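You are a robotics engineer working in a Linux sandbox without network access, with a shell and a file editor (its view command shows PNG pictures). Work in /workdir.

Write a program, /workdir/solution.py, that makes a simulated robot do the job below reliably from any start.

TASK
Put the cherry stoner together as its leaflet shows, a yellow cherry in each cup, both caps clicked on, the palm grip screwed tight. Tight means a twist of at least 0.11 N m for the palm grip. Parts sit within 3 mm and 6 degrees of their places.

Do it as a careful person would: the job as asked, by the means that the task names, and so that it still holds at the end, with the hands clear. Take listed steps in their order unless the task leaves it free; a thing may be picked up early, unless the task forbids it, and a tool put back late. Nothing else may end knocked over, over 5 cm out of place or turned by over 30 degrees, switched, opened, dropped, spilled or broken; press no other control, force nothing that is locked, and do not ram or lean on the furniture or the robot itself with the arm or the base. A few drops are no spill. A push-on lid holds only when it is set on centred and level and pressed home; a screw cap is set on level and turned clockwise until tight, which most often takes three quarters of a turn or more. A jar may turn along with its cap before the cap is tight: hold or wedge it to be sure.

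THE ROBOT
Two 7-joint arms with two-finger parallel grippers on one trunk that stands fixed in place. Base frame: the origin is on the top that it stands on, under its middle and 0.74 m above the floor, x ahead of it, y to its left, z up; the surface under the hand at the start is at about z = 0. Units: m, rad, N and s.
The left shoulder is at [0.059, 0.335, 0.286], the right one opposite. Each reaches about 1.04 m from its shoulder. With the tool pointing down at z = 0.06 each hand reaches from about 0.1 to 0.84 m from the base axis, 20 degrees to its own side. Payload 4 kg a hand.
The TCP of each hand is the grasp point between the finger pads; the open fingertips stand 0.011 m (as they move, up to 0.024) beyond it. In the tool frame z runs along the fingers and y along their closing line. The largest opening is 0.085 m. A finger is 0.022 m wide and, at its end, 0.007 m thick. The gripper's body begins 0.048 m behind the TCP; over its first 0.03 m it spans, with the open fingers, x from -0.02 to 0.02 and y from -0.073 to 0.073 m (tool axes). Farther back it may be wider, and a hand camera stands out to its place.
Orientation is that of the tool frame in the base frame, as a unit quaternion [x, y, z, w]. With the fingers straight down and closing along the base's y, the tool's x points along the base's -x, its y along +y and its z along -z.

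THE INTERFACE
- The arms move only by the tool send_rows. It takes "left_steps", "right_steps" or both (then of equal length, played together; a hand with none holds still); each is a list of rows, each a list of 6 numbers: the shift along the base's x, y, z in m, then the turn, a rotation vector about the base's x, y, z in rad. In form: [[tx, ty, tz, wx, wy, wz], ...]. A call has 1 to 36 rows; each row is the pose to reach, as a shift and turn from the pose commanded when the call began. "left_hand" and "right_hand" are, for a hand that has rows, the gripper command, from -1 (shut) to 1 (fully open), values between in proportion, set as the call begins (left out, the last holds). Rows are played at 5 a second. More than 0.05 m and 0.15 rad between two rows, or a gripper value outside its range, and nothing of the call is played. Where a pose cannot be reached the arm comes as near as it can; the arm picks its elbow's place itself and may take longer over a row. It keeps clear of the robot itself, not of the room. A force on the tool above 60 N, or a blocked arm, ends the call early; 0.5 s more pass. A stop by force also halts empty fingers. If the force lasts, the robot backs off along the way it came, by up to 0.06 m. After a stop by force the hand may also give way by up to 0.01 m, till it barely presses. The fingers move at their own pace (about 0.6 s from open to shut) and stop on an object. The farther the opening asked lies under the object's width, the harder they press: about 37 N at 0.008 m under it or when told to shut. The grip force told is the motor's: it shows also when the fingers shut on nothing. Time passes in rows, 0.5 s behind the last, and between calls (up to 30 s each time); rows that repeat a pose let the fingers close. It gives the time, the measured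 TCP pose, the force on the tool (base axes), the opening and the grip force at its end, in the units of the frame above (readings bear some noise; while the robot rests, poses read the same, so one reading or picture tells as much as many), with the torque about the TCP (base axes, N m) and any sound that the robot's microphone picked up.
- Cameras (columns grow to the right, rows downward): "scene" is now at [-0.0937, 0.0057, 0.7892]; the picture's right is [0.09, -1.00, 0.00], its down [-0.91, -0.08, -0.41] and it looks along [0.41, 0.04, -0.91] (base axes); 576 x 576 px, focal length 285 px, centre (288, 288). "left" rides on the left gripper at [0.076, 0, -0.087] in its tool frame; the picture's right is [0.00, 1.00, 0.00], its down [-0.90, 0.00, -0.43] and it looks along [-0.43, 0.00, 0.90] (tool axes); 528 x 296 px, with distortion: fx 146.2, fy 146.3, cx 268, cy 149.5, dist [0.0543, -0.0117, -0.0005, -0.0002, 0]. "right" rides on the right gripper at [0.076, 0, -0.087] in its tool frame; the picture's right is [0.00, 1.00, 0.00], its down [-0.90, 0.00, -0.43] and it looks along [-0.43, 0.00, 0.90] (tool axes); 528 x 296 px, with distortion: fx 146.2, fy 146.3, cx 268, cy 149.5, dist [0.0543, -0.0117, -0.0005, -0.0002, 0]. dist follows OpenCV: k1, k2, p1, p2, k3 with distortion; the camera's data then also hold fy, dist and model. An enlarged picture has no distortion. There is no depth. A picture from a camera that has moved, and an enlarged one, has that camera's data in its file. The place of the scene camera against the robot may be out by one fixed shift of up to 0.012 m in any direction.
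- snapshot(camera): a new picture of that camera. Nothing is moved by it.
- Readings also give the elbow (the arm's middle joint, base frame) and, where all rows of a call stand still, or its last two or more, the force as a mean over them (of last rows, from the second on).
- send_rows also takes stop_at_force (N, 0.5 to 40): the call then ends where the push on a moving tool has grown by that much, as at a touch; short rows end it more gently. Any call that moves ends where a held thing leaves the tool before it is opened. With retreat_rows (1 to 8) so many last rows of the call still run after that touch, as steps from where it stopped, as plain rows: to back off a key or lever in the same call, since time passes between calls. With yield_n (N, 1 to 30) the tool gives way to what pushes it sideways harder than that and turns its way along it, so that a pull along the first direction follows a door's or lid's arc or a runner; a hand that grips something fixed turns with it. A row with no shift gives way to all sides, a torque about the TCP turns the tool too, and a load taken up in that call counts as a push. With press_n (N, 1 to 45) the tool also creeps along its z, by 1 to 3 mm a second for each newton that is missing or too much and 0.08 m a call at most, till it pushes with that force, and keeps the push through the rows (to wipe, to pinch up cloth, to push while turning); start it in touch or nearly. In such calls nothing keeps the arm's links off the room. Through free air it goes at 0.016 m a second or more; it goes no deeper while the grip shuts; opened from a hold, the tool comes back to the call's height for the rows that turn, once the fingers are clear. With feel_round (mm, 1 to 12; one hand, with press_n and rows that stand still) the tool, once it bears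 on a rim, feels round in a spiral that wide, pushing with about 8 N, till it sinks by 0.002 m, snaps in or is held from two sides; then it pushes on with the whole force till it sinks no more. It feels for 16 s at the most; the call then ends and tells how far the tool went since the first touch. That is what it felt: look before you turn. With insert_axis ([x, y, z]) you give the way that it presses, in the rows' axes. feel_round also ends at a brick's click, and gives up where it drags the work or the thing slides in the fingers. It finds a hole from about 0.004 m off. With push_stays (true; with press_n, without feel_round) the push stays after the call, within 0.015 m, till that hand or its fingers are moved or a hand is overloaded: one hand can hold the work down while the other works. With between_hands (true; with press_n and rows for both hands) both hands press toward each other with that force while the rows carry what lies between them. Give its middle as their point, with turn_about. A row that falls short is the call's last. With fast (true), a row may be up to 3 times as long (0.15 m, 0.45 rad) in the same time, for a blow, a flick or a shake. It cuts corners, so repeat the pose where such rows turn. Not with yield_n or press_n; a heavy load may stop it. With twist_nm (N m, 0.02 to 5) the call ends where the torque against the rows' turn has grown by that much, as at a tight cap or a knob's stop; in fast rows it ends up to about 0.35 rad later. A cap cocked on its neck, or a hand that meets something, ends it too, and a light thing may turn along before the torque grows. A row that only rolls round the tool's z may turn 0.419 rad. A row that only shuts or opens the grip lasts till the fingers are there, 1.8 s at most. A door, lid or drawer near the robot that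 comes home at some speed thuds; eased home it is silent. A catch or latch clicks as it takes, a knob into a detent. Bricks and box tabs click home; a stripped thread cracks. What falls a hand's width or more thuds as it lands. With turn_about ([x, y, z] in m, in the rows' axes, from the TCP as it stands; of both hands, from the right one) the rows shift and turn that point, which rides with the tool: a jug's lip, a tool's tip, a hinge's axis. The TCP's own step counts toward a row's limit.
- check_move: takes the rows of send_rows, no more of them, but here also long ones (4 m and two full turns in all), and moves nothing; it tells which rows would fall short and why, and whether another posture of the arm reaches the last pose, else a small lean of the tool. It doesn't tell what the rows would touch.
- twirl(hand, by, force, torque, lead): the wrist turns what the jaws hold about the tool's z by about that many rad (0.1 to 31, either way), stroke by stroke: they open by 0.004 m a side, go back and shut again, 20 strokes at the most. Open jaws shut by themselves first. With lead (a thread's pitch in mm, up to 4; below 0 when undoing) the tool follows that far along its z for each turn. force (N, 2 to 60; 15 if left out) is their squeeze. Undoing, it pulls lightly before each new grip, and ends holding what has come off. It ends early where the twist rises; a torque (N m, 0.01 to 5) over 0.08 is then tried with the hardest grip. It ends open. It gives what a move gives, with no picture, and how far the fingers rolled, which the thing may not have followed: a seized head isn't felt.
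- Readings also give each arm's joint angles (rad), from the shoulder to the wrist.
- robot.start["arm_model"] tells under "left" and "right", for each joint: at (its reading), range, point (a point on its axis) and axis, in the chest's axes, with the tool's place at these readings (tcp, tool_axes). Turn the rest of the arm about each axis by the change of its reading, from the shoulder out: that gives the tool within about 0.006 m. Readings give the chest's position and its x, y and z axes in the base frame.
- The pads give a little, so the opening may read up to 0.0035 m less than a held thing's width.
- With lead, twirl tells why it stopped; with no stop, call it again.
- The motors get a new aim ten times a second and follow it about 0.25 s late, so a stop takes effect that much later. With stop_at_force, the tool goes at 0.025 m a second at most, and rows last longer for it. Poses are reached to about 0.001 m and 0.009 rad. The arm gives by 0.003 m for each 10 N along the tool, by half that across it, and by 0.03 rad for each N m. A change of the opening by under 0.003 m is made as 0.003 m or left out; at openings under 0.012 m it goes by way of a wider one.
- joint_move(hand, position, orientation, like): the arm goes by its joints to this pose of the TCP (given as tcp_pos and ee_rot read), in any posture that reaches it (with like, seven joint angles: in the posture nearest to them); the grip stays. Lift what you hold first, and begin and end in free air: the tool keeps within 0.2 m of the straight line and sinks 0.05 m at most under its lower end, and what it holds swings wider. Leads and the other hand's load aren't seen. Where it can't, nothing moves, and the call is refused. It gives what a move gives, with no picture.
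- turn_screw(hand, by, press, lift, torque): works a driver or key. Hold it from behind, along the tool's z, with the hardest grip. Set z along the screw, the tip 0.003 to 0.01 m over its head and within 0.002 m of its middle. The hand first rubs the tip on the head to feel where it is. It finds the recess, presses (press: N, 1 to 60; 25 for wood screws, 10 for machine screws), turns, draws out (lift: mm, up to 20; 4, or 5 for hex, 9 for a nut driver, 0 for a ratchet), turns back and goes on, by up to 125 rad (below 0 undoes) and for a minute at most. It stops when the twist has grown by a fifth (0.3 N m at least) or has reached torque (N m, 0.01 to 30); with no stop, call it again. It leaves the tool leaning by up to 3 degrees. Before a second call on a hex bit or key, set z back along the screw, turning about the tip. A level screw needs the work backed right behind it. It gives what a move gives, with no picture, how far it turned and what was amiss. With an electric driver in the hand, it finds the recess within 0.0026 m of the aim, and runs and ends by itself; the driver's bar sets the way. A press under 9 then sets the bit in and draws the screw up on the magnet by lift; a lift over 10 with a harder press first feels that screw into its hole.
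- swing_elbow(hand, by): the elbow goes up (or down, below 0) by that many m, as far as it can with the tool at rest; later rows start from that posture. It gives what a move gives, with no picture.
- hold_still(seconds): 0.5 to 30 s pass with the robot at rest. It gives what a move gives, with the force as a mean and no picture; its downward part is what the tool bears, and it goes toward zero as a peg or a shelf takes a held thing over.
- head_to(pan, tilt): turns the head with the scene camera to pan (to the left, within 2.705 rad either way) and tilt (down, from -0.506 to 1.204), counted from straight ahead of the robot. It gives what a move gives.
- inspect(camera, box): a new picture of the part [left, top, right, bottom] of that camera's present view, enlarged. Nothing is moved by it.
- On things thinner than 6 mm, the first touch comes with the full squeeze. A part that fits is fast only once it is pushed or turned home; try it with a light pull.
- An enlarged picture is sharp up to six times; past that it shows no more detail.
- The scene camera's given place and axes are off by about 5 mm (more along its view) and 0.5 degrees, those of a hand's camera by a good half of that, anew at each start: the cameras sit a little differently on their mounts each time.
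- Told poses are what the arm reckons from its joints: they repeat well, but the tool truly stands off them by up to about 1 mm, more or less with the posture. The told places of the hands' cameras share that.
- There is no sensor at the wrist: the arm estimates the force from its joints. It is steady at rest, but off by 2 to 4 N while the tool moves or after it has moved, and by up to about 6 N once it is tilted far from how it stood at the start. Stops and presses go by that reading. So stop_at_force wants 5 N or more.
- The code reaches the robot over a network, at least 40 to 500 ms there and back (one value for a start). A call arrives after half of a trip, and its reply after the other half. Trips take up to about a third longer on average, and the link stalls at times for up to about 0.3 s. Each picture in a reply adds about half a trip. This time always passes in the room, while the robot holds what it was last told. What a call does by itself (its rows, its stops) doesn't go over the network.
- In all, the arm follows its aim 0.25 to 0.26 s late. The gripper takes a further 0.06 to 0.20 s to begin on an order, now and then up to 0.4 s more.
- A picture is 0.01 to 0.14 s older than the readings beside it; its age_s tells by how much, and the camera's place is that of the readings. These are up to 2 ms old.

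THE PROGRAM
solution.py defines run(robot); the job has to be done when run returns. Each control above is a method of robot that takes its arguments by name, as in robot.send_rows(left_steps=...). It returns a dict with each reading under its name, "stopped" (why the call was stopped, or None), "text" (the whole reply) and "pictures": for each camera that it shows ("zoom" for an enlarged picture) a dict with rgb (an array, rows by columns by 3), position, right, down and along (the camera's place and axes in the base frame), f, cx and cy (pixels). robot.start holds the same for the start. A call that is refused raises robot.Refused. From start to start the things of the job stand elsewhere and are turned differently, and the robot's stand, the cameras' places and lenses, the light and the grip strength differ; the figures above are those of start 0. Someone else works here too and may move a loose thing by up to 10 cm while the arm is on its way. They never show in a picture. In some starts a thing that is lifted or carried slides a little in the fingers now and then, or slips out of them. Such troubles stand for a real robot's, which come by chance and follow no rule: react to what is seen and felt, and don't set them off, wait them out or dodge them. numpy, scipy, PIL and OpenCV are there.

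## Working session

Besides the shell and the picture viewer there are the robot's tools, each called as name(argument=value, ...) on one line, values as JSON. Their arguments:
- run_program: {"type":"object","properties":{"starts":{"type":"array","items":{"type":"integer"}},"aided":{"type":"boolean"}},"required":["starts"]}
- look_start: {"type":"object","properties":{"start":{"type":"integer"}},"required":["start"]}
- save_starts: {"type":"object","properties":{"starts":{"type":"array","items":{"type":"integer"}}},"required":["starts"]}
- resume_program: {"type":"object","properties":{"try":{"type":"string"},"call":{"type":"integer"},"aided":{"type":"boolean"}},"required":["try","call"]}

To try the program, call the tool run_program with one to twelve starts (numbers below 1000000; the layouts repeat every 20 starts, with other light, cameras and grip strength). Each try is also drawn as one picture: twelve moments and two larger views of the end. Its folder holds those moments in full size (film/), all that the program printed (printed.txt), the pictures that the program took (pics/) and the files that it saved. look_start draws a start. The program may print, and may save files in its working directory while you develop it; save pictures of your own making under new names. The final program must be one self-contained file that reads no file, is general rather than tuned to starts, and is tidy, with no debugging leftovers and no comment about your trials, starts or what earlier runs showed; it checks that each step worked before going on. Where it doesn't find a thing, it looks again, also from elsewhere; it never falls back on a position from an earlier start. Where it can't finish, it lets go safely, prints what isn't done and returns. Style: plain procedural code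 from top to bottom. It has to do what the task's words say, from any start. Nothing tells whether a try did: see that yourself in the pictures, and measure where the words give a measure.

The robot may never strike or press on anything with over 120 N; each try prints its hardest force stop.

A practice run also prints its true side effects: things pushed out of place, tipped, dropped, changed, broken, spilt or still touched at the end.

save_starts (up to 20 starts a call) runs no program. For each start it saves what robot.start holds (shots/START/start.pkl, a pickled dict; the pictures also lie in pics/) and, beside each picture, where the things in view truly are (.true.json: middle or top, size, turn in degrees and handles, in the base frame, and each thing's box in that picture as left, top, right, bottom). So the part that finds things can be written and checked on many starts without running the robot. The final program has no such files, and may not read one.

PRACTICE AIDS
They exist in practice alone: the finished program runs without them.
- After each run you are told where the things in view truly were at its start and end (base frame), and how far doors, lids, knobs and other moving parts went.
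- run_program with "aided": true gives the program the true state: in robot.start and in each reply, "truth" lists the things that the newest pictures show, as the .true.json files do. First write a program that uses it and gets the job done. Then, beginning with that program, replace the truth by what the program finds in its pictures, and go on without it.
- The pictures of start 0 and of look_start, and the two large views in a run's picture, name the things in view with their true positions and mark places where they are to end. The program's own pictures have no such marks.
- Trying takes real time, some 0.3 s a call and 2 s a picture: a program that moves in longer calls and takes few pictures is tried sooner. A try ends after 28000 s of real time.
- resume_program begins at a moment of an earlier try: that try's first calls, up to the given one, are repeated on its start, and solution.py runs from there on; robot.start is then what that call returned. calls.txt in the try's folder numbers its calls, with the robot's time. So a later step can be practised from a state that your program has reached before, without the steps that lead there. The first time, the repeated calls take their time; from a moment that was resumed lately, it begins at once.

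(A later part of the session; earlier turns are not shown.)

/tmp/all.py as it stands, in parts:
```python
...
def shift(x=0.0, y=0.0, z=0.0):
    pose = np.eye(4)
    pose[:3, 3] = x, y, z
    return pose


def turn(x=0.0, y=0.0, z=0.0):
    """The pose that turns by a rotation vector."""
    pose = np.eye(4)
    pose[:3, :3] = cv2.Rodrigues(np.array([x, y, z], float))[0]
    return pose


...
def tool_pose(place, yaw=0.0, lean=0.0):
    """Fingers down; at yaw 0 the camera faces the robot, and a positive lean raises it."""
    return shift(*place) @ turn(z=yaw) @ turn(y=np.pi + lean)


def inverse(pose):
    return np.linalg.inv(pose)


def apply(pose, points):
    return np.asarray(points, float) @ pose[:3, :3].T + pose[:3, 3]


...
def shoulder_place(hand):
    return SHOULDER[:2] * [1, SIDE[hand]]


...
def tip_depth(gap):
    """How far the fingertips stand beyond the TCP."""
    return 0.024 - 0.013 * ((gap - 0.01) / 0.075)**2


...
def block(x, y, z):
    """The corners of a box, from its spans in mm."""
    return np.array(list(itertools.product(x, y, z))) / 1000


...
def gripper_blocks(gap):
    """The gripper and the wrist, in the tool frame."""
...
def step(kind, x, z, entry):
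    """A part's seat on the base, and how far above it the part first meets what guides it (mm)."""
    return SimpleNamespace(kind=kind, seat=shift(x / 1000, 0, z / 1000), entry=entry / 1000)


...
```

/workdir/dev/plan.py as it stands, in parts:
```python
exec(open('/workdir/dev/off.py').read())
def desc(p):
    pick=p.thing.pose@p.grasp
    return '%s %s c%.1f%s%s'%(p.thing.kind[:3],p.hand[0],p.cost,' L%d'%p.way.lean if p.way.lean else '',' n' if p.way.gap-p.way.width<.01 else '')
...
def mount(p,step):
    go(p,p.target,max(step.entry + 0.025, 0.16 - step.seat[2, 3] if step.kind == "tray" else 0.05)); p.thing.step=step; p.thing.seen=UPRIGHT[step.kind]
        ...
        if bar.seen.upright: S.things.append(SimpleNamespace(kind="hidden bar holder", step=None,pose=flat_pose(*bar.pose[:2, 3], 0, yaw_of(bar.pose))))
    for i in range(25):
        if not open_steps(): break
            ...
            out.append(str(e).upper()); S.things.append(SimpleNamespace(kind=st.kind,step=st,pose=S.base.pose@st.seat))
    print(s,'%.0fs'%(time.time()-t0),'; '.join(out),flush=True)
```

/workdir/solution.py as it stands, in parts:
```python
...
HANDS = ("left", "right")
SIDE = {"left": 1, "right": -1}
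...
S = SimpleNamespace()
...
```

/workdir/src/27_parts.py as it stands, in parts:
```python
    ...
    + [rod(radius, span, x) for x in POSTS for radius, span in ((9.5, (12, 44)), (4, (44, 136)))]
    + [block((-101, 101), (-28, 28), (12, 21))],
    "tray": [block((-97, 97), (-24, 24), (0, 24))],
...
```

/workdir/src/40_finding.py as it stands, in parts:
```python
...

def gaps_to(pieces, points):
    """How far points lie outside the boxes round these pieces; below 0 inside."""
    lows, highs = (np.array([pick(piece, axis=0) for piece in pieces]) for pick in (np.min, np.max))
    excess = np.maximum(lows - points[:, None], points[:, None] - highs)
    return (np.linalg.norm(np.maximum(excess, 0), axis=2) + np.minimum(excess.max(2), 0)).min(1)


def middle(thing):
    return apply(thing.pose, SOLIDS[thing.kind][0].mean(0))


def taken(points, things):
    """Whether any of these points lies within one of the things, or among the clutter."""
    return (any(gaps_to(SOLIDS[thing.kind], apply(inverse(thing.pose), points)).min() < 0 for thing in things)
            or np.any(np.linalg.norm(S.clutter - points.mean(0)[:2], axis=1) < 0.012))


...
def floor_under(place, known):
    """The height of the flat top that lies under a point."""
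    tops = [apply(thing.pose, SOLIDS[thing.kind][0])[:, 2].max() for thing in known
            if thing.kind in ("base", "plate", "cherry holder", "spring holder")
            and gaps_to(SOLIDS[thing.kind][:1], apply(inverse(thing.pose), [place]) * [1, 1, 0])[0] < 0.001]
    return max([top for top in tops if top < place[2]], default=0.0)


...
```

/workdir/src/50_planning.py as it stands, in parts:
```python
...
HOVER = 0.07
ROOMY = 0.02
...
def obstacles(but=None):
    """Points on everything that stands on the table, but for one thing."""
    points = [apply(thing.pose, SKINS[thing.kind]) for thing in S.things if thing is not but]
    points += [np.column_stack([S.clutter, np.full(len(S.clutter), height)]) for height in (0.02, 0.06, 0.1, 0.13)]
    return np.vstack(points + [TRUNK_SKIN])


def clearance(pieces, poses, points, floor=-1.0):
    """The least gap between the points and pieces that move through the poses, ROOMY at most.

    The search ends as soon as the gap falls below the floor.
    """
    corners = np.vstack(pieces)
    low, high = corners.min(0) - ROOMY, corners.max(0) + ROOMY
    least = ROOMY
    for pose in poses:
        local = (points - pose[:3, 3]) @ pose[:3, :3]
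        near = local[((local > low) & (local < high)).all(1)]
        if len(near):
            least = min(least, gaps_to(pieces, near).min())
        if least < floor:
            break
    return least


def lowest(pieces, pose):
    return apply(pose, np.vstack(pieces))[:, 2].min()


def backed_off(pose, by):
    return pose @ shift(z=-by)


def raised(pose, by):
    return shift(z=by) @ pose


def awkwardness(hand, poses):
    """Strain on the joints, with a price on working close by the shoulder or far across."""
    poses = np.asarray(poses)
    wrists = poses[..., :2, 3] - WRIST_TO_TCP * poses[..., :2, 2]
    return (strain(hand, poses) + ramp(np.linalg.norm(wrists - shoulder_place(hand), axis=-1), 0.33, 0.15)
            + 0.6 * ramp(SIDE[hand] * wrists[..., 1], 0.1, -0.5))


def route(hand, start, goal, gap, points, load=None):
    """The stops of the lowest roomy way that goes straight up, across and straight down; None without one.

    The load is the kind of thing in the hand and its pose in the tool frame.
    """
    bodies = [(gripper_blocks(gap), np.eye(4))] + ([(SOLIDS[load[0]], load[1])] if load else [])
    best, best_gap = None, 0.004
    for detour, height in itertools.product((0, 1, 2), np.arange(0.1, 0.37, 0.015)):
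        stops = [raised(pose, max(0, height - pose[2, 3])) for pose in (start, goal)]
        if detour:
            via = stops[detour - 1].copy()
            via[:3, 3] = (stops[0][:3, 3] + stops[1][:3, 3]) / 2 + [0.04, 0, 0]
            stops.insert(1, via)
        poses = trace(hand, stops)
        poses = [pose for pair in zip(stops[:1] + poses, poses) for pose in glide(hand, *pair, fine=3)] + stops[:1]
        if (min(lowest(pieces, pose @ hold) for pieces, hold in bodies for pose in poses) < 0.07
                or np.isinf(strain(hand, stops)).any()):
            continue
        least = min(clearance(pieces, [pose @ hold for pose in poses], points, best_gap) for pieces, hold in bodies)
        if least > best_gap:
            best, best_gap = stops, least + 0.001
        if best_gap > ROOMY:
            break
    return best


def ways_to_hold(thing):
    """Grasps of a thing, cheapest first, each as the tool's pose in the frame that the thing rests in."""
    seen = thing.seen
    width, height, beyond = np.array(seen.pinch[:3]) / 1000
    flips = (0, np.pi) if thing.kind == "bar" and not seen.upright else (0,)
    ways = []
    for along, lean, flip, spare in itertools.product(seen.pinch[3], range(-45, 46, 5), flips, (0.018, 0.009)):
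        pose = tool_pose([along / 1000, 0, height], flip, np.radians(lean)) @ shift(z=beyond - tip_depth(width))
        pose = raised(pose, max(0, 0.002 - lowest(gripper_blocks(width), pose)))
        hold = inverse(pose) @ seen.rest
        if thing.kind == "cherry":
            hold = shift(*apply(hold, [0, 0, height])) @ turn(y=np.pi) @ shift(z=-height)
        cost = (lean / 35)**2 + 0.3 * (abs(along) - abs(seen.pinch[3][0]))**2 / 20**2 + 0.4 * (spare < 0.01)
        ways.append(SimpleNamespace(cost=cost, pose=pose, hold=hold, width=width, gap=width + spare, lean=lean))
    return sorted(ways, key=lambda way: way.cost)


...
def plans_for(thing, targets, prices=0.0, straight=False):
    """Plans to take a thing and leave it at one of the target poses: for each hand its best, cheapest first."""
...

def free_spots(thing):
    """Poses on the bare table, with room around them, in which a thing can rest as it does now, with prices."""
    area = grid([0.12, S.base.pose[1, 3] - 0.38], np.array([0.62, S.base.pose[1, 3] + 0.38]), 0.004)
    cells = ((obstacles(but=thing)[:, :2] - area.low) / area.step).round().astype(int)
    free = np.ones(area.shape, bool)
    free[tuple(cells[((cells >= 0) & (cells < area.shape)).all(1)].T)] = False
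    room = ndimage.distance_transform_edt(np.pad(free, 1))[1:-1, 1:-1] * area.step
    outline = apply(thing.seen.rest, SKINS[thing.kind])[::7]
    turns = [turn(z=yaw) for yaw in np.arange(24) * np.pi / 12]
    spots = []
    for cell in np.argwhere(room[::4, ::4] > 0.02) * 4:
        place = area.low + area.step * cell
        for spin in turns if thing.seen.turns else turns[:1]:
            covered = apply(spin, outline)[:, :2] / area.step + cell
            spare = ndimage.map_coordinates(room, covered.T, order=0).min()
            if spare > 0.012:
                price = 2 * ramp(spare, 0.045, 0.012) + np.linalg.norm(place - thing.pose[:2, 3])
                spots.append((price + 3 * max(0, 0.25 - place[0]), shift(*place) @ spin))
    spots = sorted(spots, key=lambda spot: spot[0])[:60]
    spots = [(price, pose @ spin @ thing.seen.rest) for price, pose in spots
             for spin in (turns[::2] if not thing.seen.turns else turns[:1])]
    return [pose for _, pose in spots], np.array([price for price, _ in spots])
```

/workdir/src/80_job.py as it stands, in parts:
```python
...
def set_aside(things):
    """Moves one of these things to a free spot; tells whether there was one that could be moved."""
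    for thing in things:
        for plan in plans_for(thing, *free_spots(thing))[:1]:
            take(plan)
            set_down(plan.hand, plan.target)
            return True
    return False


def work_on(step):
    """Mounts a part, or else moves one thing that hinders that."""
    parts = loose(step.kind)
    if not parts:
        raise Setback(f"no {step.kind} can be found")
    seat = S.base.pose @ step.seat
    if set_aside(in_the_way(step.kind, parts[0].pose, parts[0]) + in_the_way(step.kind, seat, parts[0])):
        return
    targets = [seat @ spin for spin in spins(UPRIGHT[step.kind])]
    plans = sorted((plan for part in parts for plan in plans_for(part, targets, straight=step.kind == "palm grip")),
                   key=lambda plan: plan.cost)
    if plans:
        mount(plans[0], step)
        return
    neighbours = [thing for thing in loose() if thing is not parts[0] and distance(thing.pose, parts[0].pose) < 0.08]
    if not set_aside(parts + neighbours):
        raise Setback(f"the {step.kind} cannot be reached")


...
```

```bash
cd /workdir; wc -l src/*.py | tail -12; sed -i 's/^def desc(p):/def tool(h): return shift(9,9,9)\ndef desc(p):/' dev/plan.py; export OMP_NUM_THREADS=1; (timeout 550 python3 dev/plan.py 20 21 22 23 24 > /tmp/o1 2>&1 & timeout 550 python3 dev/plan.py 25 46 27 28 30 > /tmp/o2 2>&1; wait); cat /tmp/o1 /tmp/o2
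```

```text
   86 src/10_head.py
  177 src/20_arm.py
   52 src/25_shapes.py
   77 src/27_parts.py
  176 src/30_pictures.py
  225 src/40_finding.py
  182 src/50_planning.py
  129 src/60_looking.py
  141 src/70_handling.py
   80 src/80_job.py
 1325 total
20 134s ASIDE tra l c0.7 10/10@488,239; ASIDE tra l c0.6 10/10@488,239; ASIDE tra l c0.6 10/10@488,239; ASIDE tra l c0.6 10/10@488,239; ASIDE tra l c0.6 10/10@488,239; ASIDE tra l c0.6 10/10@488,239; ASIDE tra l c0.6 10/10@488,239; ASIDE tra l c0.6 10/10@488,239; ASIDE tra l c0.6 10/10@488,239; ASIDE tra l c0.6 10/10@488,239; ASIDE tra l c0.6 10/10@488,239; ASIDE tra l c0.6 10/10@488,239; ASIDE tra l c0.6 10/10@488,239; ASIDE tra l c0.6 10/10@488,239; ASIDE tra l c0.6 10/10@488,239; ASIDE tra l c0.6 10/10@488,239; ASIDE tra l c0.6 10/10@488,239; ASIDE tra l c0.6 10/10@488,239; ASIDE tra l c0.6 10/10@488,239; ASIDE tra l c0.6 10/10@488,239; ASIDE tra l c0.6 10/10@488,239; ASIDE tra l c0.6 10/10@488,239; ASIDE tra l c0.6 10/10@488,239; ASIDE tra l c0.6 10/10@488,239; ASIDE tra l c0.6 10/10@488,239
21 81s ASIDE tra l c0.8 10/10@456,352; ASIDE tra l c0.5 10/10@456,352; ASIDE tra l c0.5 10/10@456,352; ASIDE tra l c0.5 10/10@456,352; ASIDE tra l c0.5 10/10@456,352; ASIDE tra l c0.5 10/10@456,352; ASIDE tra l c0.5 10/10@456,352; ASIDE tra l c0.5 10/10@456,352; ASIDE tra l c0.5 10/10@456,352; ASIDE tra l c0.5 10/10@456,352; ASIDE tra l c0.5 10/10@456,352; ASIDE tra l c0.5 10/10@456,352; ASIDE tra l c0.5 10/10@456,352; ASIDE tra l c0.5 10/10@456,352; ASIDE tra l c0.5 10/10@456,352; ASIDE tra l c0.5 10/10@456,352; ASIDE tra l c0.5 10/10@456,352; ASIDE tra l c0.5 10/10@456,352; ASIDE tra l c0.5 10/10@456,352; ASIDE tra l c0.5 10/10@456,352; ASIDE tra l c0.5 10/10@456,352; ASIDE tra l c0.5 10/10@456,352; ASIDE tra l c0.5 10/10@456,352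; ASIDE tra l c0.5 10/10@456,352; ASIDE tra l c0.5 10/10@456,352
22 110s ASIDE tra l c0.5 10/14@488,224; ASIDE tra l c0.4 10/10@488,224; ASIDE tra l c0.4 10/10@488,224; ASIDE tra l c0.4 10/10@488,224; ASIDE tra l c0.4 10/10@488,224; ASIDE tra l c0.4 10/10@488,224; ASIDE tra l c0.4 10/10@488,224; ASIDE tra l c0.4 10/10@488,224; ASIDE tra l c0.4 10/10@488,224; ASIDE tra l c0.4 10/10@488,224; ASIDE tra l c0.4 10/10@488,224; ASIDE tra l c0.4 10/10@488,224; ASIDE tra l c0.4 10/10@488,224; ASIDE tra l c0.4 10/10@488,224; ASIDE tra l c0.4 10/10@488,224; ASIDE tra l c0.4 10/10@488,224; ASIDE tra l c0.4 10/10@488,224; ASIDE tra l c0.4 10/10@488,224; ASIDE tra l c0.4 10/10@488,224; ASIDE tra l c0.4 10/10@488,224; ASIDE tra l c0.4 10/10@488,224; ASIDE tra l c0.4 10/10@488,224; ASIDE tra l c0.4 10/10@488,224; ASIDE tra l c0.4 10/10@488,224; ASIDE tra l c0.4 10/10@488,224
23 102s ASIDE tra l c0.7 10/10@488,223; ASIDE tra l c0.5 10/10@488,223; ASIDE tra l c0.5 10/10@488,223; ASIDE tra l c0.5 10/10@488,223; ASIDE tra l c0.5 10/10@488,223; ASIDE tra l c0.5 10/10@488,223; ASIDE tra l c0.5 10/10@488,223; ASIDE tra l c0.5 10/10@488,223; ASIDE tra l c0.5 10/10@488,223; ASIDE tra l c0.5 10/10@488,223; ASIDE tra l c0.5 10/10@488,223; ASIDE tra l c0.5 10/10@488,223; ASIDE tra l c0.5 10/10@488,223; ASIDE tra l c0.5 10/10@488,223; ASIDE tra l c0.5 10/10@488,223; ASIDE tra l c0.5 10/10@488,223; ASIDE tra l c0.5 10/10@488,223; ASIDE tra l c0.5 10/10@488,223; ASIDE tra l c0.5 10/10@488,223; ASIDE tra l c0.5 10/10@488,223; ASIDE tra l c0.5 10/10@488,223; ASIDE tra l c0.5 10/10@488,223; ASIDE tra l c0.5 10/10@488,223; ASIDE tra l c0.5 10/10@488,223; ASIDE tra l c0.5 10/10@488,223
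25 124s ASIDE tra l c1.6 10/10@504,320; ASIDE tra l c1.5 10/10@504,320; ASIDE tra l c1.5 10/10@504,320; ASIDE tra l c1.5 10/10@504,320; ASIDE tra l c1.5 10/10@504,320; ASIDE tra l c1.5 10/10@504,320; ASIDE tra l c1.5 10/10@504,320; ASIDE tra l c1.5 10/10@504,320; ASIDE tra l c1.5 10/10@504,320; ASIDE tra l c1.5 10/10@504,320; ASIDE tra l c1.5 10/10@504,320; ASIDE tra l c1.5 10/10@504,320; ASIDE tra l c1.5 10/10@504,320; ASIDE tra l c1.5 10/10@504,320; ASIDE tra l c1.5 10/10@504,320; ASIDE tra l c1.5 10/10@504,320; ASIDE tra l c1.5 10/10@504,320; ASIDE tra l c1.5 10/10@504,320; ASIDE tra l c1.5 10/10@504,320; ASIDE tra l c1.5 10/10@504,320; ASIDE tra l c1.5 10/10@504,320; ASIDE tra l c1.5 10/10@504,320; ASIDE tra l c1.5 10/10@504,320; ASIDE tra l c1.5 10/10@504,320; ASIDE tra l c1.5 10/10@504,320
46 87s ASIDE tra l c0.7 10/10@488,439; ASIDE tra l c0.6 10/10@488,439; ASIDE tra l c0.6 10/10@488,439; ASIDE tra l c0.6 10/10@488,439; ASIDE tra l c0.6 10/10@488,439; ASIDE tra l c0.6 10/10@488,439; ASIDE tra l c0.6 10/10@488,439; ASIDE tra l c0.6 10/10@488,439; ASIDE tra l c0.6 10/10@488,439; ASIDE tra l c0.6 10/10@488,439; ASIDE tra l c0.6 10/10@488,439; ASIDE tra l c0.6 10/10@488,439; ASIDE tra l c0.6 10/10@488,439; ASIDE tra l c0.6 10/10@488,439; ASIDE tra l c0.6 10/10@488,439; ASIDE tra l c0.6 10/10@488,439; ASIDE tra l c0.6 10/10@488,439; ASIDE tra l c0.6 10/10@488,439; ASIDE tra l c0.6 10/10@488,439; ASIDE tra l c0.6 10/10@488,439; ASIDE tra l c0.6 10/10@488,439; ASIDE tra l c0.6 10/10@488,439; ASIDE tra l c0.6 10/10@488,439; ASIDE tra l c0.6 10/10@488,439; ASIDE tra l c0.6 10/10@488,439
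27 133s ASIDE tra l c1.4 10/10@488,271; ASIDE tra l c1.3 10/10@488,271; ASIDE tra l c1.3 10/10@488,271; ASIDE tra l c1.3 10/10@488,271; ASIDE tra l c1.3 10/10@488,271; ASIDE tra l c1.3 10/10@488,271; ASIDE tra l c1.3 10/10@488,271; ASIDE tra l c1.3 10/10@488,271; ASIDE tra l c1.3 10/10@488,271; ASIDE tra l c1.3 10/10@488,271; ASIDE tra l c1.3 10/10@488,271; ASIDE tra l c1.3 10/10@488,271; ASIDE tra l c1.3 10/10@488,271; ASIDE tra l c1.3 10/10@488,271; ASIDE tra l c1.3 10/10@488,271; ASIDE tra l c1.3 10/10@488,271; ASIDE tra l c1.3 10/10@488,271; ASIDE tra l c1.3 10/10@488,271; ASIDE tra l c1.3 10/10@488,271; ASIDE tra l c1.3 10/10@488,271; ASIDE tra l c1.3 10/10@488,271; ASIDE tra l c1.3 10/10@488,271; ASIDE tra l c1.3 10/10@488,271; ASIDE tra l c1.3 10/10@488,271; ASIDE tra l c1.3 10/10@488,271
28 166s ASIDE tra l c1.4 10/17@488,270; ASIDE tra l c1.3 10/10@488,270; ASIDE tra l c1.3 10/10@488,270; ASIDE tra l c1.3 10/10@488,270; ASIDE tra l c1.3 10/10@488,270; ASIDE tra l c1.3 10/10@488,270; ASIDE tra l c1.3 10/10@488,270; ASIDE tra l c1.3 10/10@488,270; ASIDE tra l c1.3 10/10@488,270; ASIDE tra l c1.3 10/10@488,270; ASIDE tra l c1.3 10/10@488,270; ASIDE tra l c1.3 10/10@488,270; ASIDE tra l c1.3 10/10@488,270; ASIDE tra l c1.3 10/10@488,270; ASIDE tra l c1.3 10/10@488,270; ASIDE tra l c1.3 10/10@488,270; ASIDE tra l c1.3 10/10@488,270; ASIDE tra l c1.3 10/10@488,270; ASIDE tra l c1.3 10/10@488,270; ASIDE tra l c1.3 10/10@488,270; ASIDE tra l c1.3 10/10@488,270; ASIDE tra l c1.3 10/10@488,270; ASIDE tra l c1.3 10/10@488,270; ASIDE tra l c1.3 10/10@488,270; ASIDE tra l c1.3 10/10@488,270
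```

```bash
cd /workdir; python3 - <<'E'
s=open('src/27_parts.py').read()
s=s.replace("    + [block((-101, 101), (-28, 28), (12, 21))],","    + [block((end * 55, end * 101), (-28, 28), (12, 21)) for end in (-1, 1)],")
open('src/27_parts.py','w').write(s)
s=open('dev/plan.py').read()
s=s.replace("for i in range(25):","for i in range(20):").replace("'; '.join(out)","'; '.join(o for o in out if 'c0.' not in o or 'ASIDE' in o or 'NONE' in o or 'v' in o or ' L' in o)[:700]")
open('dev/plan.py','w').write(s)
E
export OMP_NUM_THREADS=1; (timeout 550 python3 dev/plan.py 20 21 22 23 24 29 31 32 33 34 > /tmp/o1 2>&1 & timeout 550 python3 dev/plan.py 25 46 27 28 30 35 36 37 38 39 > /tmp/o2 2>&1; wait); cat /tmp/o1 /tmp/o2
```

```text
20 102s ASIDE che l c0.5 10/19@440,191; ASIDE che l c0.7 17/11@312,-224; pla l c0.9 L5 13/16; che r c1.6 13/19; che r c1.6 L-10 19/19; che l c1.7 10/10; che r c1.8 L5 10/10; che r c1.9 28/28; che l c2.8 L-40 10/19; spr r c0.4 L-15 12/19; spr r c0.6 L-20 17/20; bar r c0.3 L5 13/14
21 89s ASIDE che l c0.7 L5 10/19@408,224; pla r c0.5 L5 10/17; che l c1.7 19/23; che l c1.5 17/10; che l c1.6 L-10 17/19; che r c1.9 L5 10/10; che r c2.0 L-5 10/19; che r c2.1 L-15 10/19; spr r c0.3 L-15 19/13; ASIDE spr l c0.7 L5 10/10@292,-207; spr r c1.8 L35 10/19; bar r c0.4 L5 13/16; cap l c0.9 L-10 10/10
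22 109s THE PLATE CANNOT BE REACHED; che l c1.7 L-5 19/19; che l c1.6 L-5 19/19; che l c1.6 L-5 19/19; che l c1.7 L5 10/10; che r c1.8 L5 10/10; che r c2.0 L-10 10/19; spr r c0.3 L-10 19/13; spr l c0.5 L5 12/13; bar r c0.3 L5 13/16
23 121s ASIDE che l c0.3 L5 10/19@440,159; pla r c0.7 L5 14/16; che r c1.6 10/19; che r c1.7 L5 17/10; che l c1.7 10/10; che r c2.0 L-15 10/10; che r c2.0 L5 19/19; che l c4.5 L-30 14/19; spr r c0.2 L-5 12/16; bar r c0.3 L5 13/14
24 82s pla l c0.4 L5 10/16; che l c1.6 13/19; che l c1.6 L-5 19/19; che l c1.7 L-10 19/19; che l c1.7 L-15 23/23; che r c2.2 L-15 10/19; che l c3.0 L-40 n 10/19; spr l c0.6 L5 14/13; HANDOVER
25 121s ASIDE che l c1.1 10/17@472,272; pla l c0.4 L5 17/17; che l c1.6 17/19; che l c1.6 L-5 19/19; che l c1.7 10/10; che l c1.7 L-10 10/10; che l c1.7 L5 10/10; che l c1.9 L-20 10/19; spr l c0.6 L5 17/14; bar l c0.3 L5 14/16; cap l c0.9 L5 16/17
46 78s ASIDE che r c2.5 L-20 10/10@248,55; pla r c0.8 L10 22/22; che l c1.5 10/19; che l c1.5 L-5 19/14; che l c1.7 L10 11/11; che l c1.9 L-20 19/17; che l c2.0 L-20 19/19; che l c2.3 L-35 17/19; spr l c0.2 L5 19/20; spr l c0.3 L-10 17/13; cap r c1.0 L10 10/10
27 106s pla l c0.4 L5 10/16; che l c1.6 19/19; che l c1.7 17/10; che l c1.7 10/10; che l c1.7 L5 10/10; che r c1.8 L5 10/10; che l c2.0 L-30 10/19; spr l c0.5 L5 16/13; bar l c0.3 L5 13/14
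28 99s ASIDE che l c0.4 10/17@440,206; pla r c1.0 14/16; che r c1.6 10/19; che r c1.7 L5 17/10; che l c1.7 10/13; che r c2.0 L5 10/14; che r c1.9 L-10 10/14; che l c2.0 L-30 10/19; spr l c0.3 L5 12/13; bar l c0.4 L5 16/16; ASIDE pal r c0.8 L-25 13/11@280,-337; ASIDE pal r c0.5 L-20 11/11@312,-321; pal r c1.2 11/19
30 63s ASIDE che r c0.6 11/13@328,-57; pla r c0.6 L5 13/17; che l c1.5 10/19; che l c1.4 L-5 17/10; che l c1.6 L5 19/19; che l c2.0 L-30 10/14; che r c2.2 L5 22/22; che l c2.8 L-40 10/19; spr l c0.3 L-5 17/14; spr l c0.4 L-10 17/14; cap l c0.5 L-5 10/10
```

```bash
cd /workdir; pgrep -af "dev/plan.py" ; python3 - <<'E'
s=open('src/40_finding.py').read()
a=s.index("def gaps_to"); b=s.index("def middle")
s=s[:a]+'''def boxes_round(pieces):
    """The middles and half sizes of the boxes round these pieces."""
    lows, highs = np.array([(piece.min(0), piece.max(0)) for piece in pieces]).transpose(1, 0, 2)
    return (lows + highs) / 2, (highs - lows) / 2


def least_gap(boxes, points):
    """How near the points come to the boxes; below 0 inside."""
    excess = np.abs(points.T[:, None] - boxes[0].T[..., None]) - boxes[1].T[..., None]
    deepest = excess.max(0).min()
    return deepest if deepest < 0 else np.sqrt((np.maximum(excess, 0)**2).sum(0).min())


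'''+s[b:]
s=s.replace("gaps_to(SOLIDS[thing.kind], apply(inverse(thing.pose), points)).min() < 0 for thing in things)","least_gap(boxes_round(SOLIDS[thing.kind]), apply(inverse(thing.pose), points)) < 0\n                for thing in things)")
s=s.replace("gaps_to(SOLIDS[thing.kind][:1], apply(inverse(thing.pose), [place]) * [1, 1, 0])[0] < 0.001","least_gap(boxes_round(SOLIDS[thing.kind][:1]), apply(inverse(thing.pose), [place]) * [1, 1, 0]) < 0.001")
open('src/40_finding.py','w').write(s)

s=open('src/50_planning.py').read()
a=s.index("def clearance"); b=s.index("def lowest")
s=s[:a]+'''def clearance(pieces, poses, points, floor=-1.0, enough=ROOMY):
    """The least gap between the points and pieces that move through the poses, up to what is enough.

    The search ends as soon as the gap falls below the floor.
    """
    boxes = boxes_round(pieces)
    centre, half = boxes_round([np.vstack(pieces)])
    least = enough
    for pose in poses:
        local = (points - pose[:3, 3]) @ pose[:3, :3]
        for axis in (2, 0, 1):
            local = local[np.abs(local[:, axis] - centre[0, axis]) < half[0, axis] + least]
        if len(local):
            least = min(least, least_gap(boxes, local))
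        if least < floor:
            break
    return least


def within(points, places, reach):
    """The points that lie over the patch of table round these places."""
    low, high = np.min(places, axis=0)[:2] - reach, np.max(places, axis=0)[:2] + reach
    return points[((points[:, :2] > low) & (points[:, :2] < high)).all(1)]


'''+s[b:]
a=s.index("def ways_to_hold"); b=s.index("def free_spots")
s=s[:a]+'''def ways_to_hold(seen):
    """Grasps of a resting thing, cheapest first, each with the tool's pose in the frame that it rests in."""
    width, height, beyond = np.array(seen.pinch[:3]) / 1000
    flips = (0, np.pi) if seen.turns == 2 else (0,)
    openings = ((0, 0.018, 0), (0.4, 0.009, 0), (1.2, 0.009, 0.0028), (1.2, 0.009, -0.0028))
    ways = []
    for along, lean, flip in itertools.product(seen.pinch[3], (0, 12, -12, 24, -24, 35, -35, 45, -45), flips):
        pose = tool_pose([along / 1000, 0, height], flip, np.radians(lean)) @ shift(z=beyond - tip_depth(width))
        pose = raised(pose, max(0, 0.002 - lowest(gripper_blocks(width), pose)))
        hold = inverse(pose) @ seen.rest
        if seen.kind == "cherry":
            hold = shift(*apply(hold, [0, 0, height])) @ turn(y=np.pi) @ shift(z=-height)
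        cost = abs(lean) / 40 + abs(abs(along) - abs(seen.pinch[3][0])) / 30
        ways += [SimpleNamespace(cost=cost + price, pose=pose @ shift(y=aside), hold=hold, width=width,
                                 gap=width + spare, lean=lean, style=(along, lean, flip))
                 for price, spare, aside in openings]
    return sorted(ways, key=lambda way: way.cost)


def spins(seen):
    """The turns about the vertical that leave a resting thing as it is."""
    return np.array([turn(z=yaw) for yaw in np.linspace(0, 2 * np.pi, (24, 2, 1)[seen.turns], endpoint=False)])


def cheapest_pose(hand, poses, prices, gap, points, limit):
    """Of tool poses for taking or leaving a thing, the best one and its cost, if that is below the limit.

    What lies under the fingertips only has to be missed; for all else, a narrow gap has its price.
    """
    costs = prices + awkwardness(hand, np.array([poses, backed_off(poses, HOVER)])).max(0)
    costs[poses[:, 2, 2] > -0.55] = np.inf
    pieces, best = gripper_blocks(gap), None
    for index in np.argsort(costs):
        if costs[index] >= limit:
            break
        pose = poses[index]
        near = within(points, [pose[:3, 3], apply(pose, [0, 0, -0.4])], 0.13)
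        under = near[:, 2] < lowest(pieces, pose) - 0.001
        least = clearance(pieces, [backed_off(pose, by) for by in (0, 0.02, 0.045, HOVER)], near[~under], 0.001, 0.009)
        cost = costs[index] + ((0.009 - least) / 0.0045)**2
        if least >= 0.001 and cost < limit:
            best, limit = pose, cost
    return best, limit


def best_plan(things, targets, prices=0.0, straight=False):
    """The cheapest way to take one of these things and leave it at one of the target poses, or None."""
    best, limit = None, 8.0
    for thing, hand in sorted(itertools.product(things, HANDS),
                              key=lambda pair: awkwardness(pair[1], tool_pose(middle(pair[0]), SIDE[pair[1]] * 2.0))):
        points = obstacles(but=thing)
        resting = thing.pose @ inverse(thing.seen.rest) @ spins(thing.seen)
        placings = {}
        for way in ways_to_hold(thing.seen):
            cost = way.cost + 0.1 * (hand != S.busy_hand)
            if cost >= limit or straight and way.lean:
                continue
            pick, cost = cheapest_pose(hand, resting @ way.pose, cost, way.gap, points, limit)
            if pick is None:
                continue
            if way.style not in placings:
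                places = np.array(targets) @ inverse(way.hold)
                placings[way.style] = cheapest_pose(hand, places, prices + 0.15 * (1 - places[:, 0, 0]),
                                                    way.width + 0.009, points, limit)
            place, price = placings[way.style]
            if place is not None and cost + price < limit:
                limit = cost + price - 0.05
                best = SimpleNamespace(thing=thing, hand=hand, way=way, cost=cost + price, target=place @ way.hold,
                                       grasp=inverse(thing.pose) @ pick)
        if limit < 0.7:
            break
    return best


'''+s[b:]
s=s.replace('''                spots.append((price + 3 * max(0, 0.25 - place[0]), shift(*place) @ spin))''','''                nearest = min(np.linalg.norm(place - shoulder_place(hand)) for hand in HANDS)
                spots.append((price + 20 * max(0, 0.3 - nearest) + 5 * max(0, 0.22 - place[0]), shift(*place) @ spin))''')
s=s.replace('''    bodies = [(gripper_blocks(gap), np.eye(4))] +''','''    points = points[points[:, 2] > 0.07 - ROOMY]
    bodies = [(gripper_blocks(gap), np.eye(4))] +''')
open('src/50_planning.py','w').write(s)

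s=open('src/80_job.py').read()
s=s.replace('''        for plan in plans_for(thing, *free_spots(thing))[:1]:
''','''        plan = best_plan([thing], *free_spots(thing))
        if plan:
''')
a=s.index("    targets = [seat @ spin"); b=s.index("    neighbours =")
s=s[:a]+'''    plan = best_plan(parts, seat @ spins(UPRIGHT[step.kind]), straight=step.kind == "palm grip")
    if plan:
        mount(plan, step)
        return
'''+s[b:]
open('src/80_job.py','w').write(s)
E
cat > dev/planall.sh <<'E'
export OMP_NUM_THREADS=1; cd /workdir; (timeout 500 python3 dev/plan.py 20 21 22 23 24 29 31 32 33 34 > /tmp/o1 2>&1 & timeout 500 python3 dev/plan.py 25 46 27 28 30 35 36 37 38 39 > /tmp/o2 2>&1; wait); cat /tmp/o1 /tmp/o2
E
sh dev/planall.sh
```

```text
20 3s ASIDE che r c0.6 14/19@552,-304; ASIDE che l c0.7 11/19@440,191; pla r c1.3 14/16; che l c1.6 L-45 10/19; spr l c0.8 L-12 17/14
21 3s ASIDE che r c0.7 10/19@472,-271; che r c1.2 L-24 10/19; spr r c0.5 L-12 19/14; spr l c4.2 L35 n 10/14; cap l c0.7 L-12 10/10
22 4s pla r c5.2 L12 n 13/17; che r c0.9 L-12 10/19; spr l c0.9 L12 17/22
23 27s ASIDE che r c0.7 11/19@456,143; che r c0.7 L-12 14/10; che l c4.5 L-35 n 29/29
24 6s che l c0.6 L-12 23/23; che l c0.6 L12 17/19; che r c1.2 L-12 10/23; che l c2.1 L-35 10/19; HANDOVER
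29 3s che r c0.9 L-12 10/10; che l c1.1 L-35 10/19; che r c1.4 L-24 10/19
31 3s ASIDE spr l c0.6 10/22@424,176; pla l c1.9 L12 n 19/17; che r c0.9 L-12 10/19; cap l c0.6 L-12 10/10
32 5s ASIDE che r c0.5 14/19@520,-287; pla r c1.7 n 19/17; spr r c0.7 L-12 14/22; cap r c0.3 L-12 16/14
33 5s che l c1.8 L-45 10/19; cap l c0.8 L-12 n 16/14
34 5s ASIDE spr l c0.7 13/22@424,239; che l c0.6 L12 10/19; che r c1.1 L12 10/19; cap r c1.3 L12 13/13
25 2s ASIDE che r c0.6 14/19@520,-303; cap l c0.8 L12 16/17
46 2s ASIDE che l c1.5 L-45 16/11@440,407; pla r c1.3 L24 10/14; che l c0.9 L-24 10/19; che l c0.9 L-24 19/19; che l c1.3 L-35 17/19; cap r c0.8 L12 10/10
27 1s che l c1.0 L24 10/19; spr l c0.8 L-12 16/13
28 2s ASIDE che l c0.3 10/19@440,206; pla r c1.4 14/16; che r c0.8 L-12 10/14; che l c0.9 L-24 10/19; ASIDE pal l c1.2 L12 14/11@231,-65
30 2s ASIDE che r c0.6 11/13@328,-57; che l c1.3 L-35 10/17; che l c1.6 L-45 17/19; spr l c0.7 L-12 12/14; cap r c0.7 L12 10/10
35 2s ASIDE che l c0.6 13/14@408,256; che l c0.6 L12 10/19; cap l c0.7 L-12 17/19
36 3s ASIDE bar l c1.9 10/19@462,263; che l c0.9 L12 10/19; HANDOVER
37 12s ASIDE che l c0.6 10/14@504,206; che r c1.1 L12 10/19; cap r c0.9 L-24 13/11; THE CAP CANNOT BE REACHED
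38 4s ASIDE che l c0.6 10/19@344,159; ASIDE spr l c0.6 17/17@376,223; pla l c2.1 n 17/17; che l c0.6 L12 22/22; che r c1.1 L-12 19/19; HANDOVER; cap r c0.3 L-12 16/10
39 4s ASIDE bar l c1.6 10/19@462,363; che l c0.5 L-12 26/25; che l c0.6 L12 10/19; che l c1.1 L-35 19/19; HANDOVER
```

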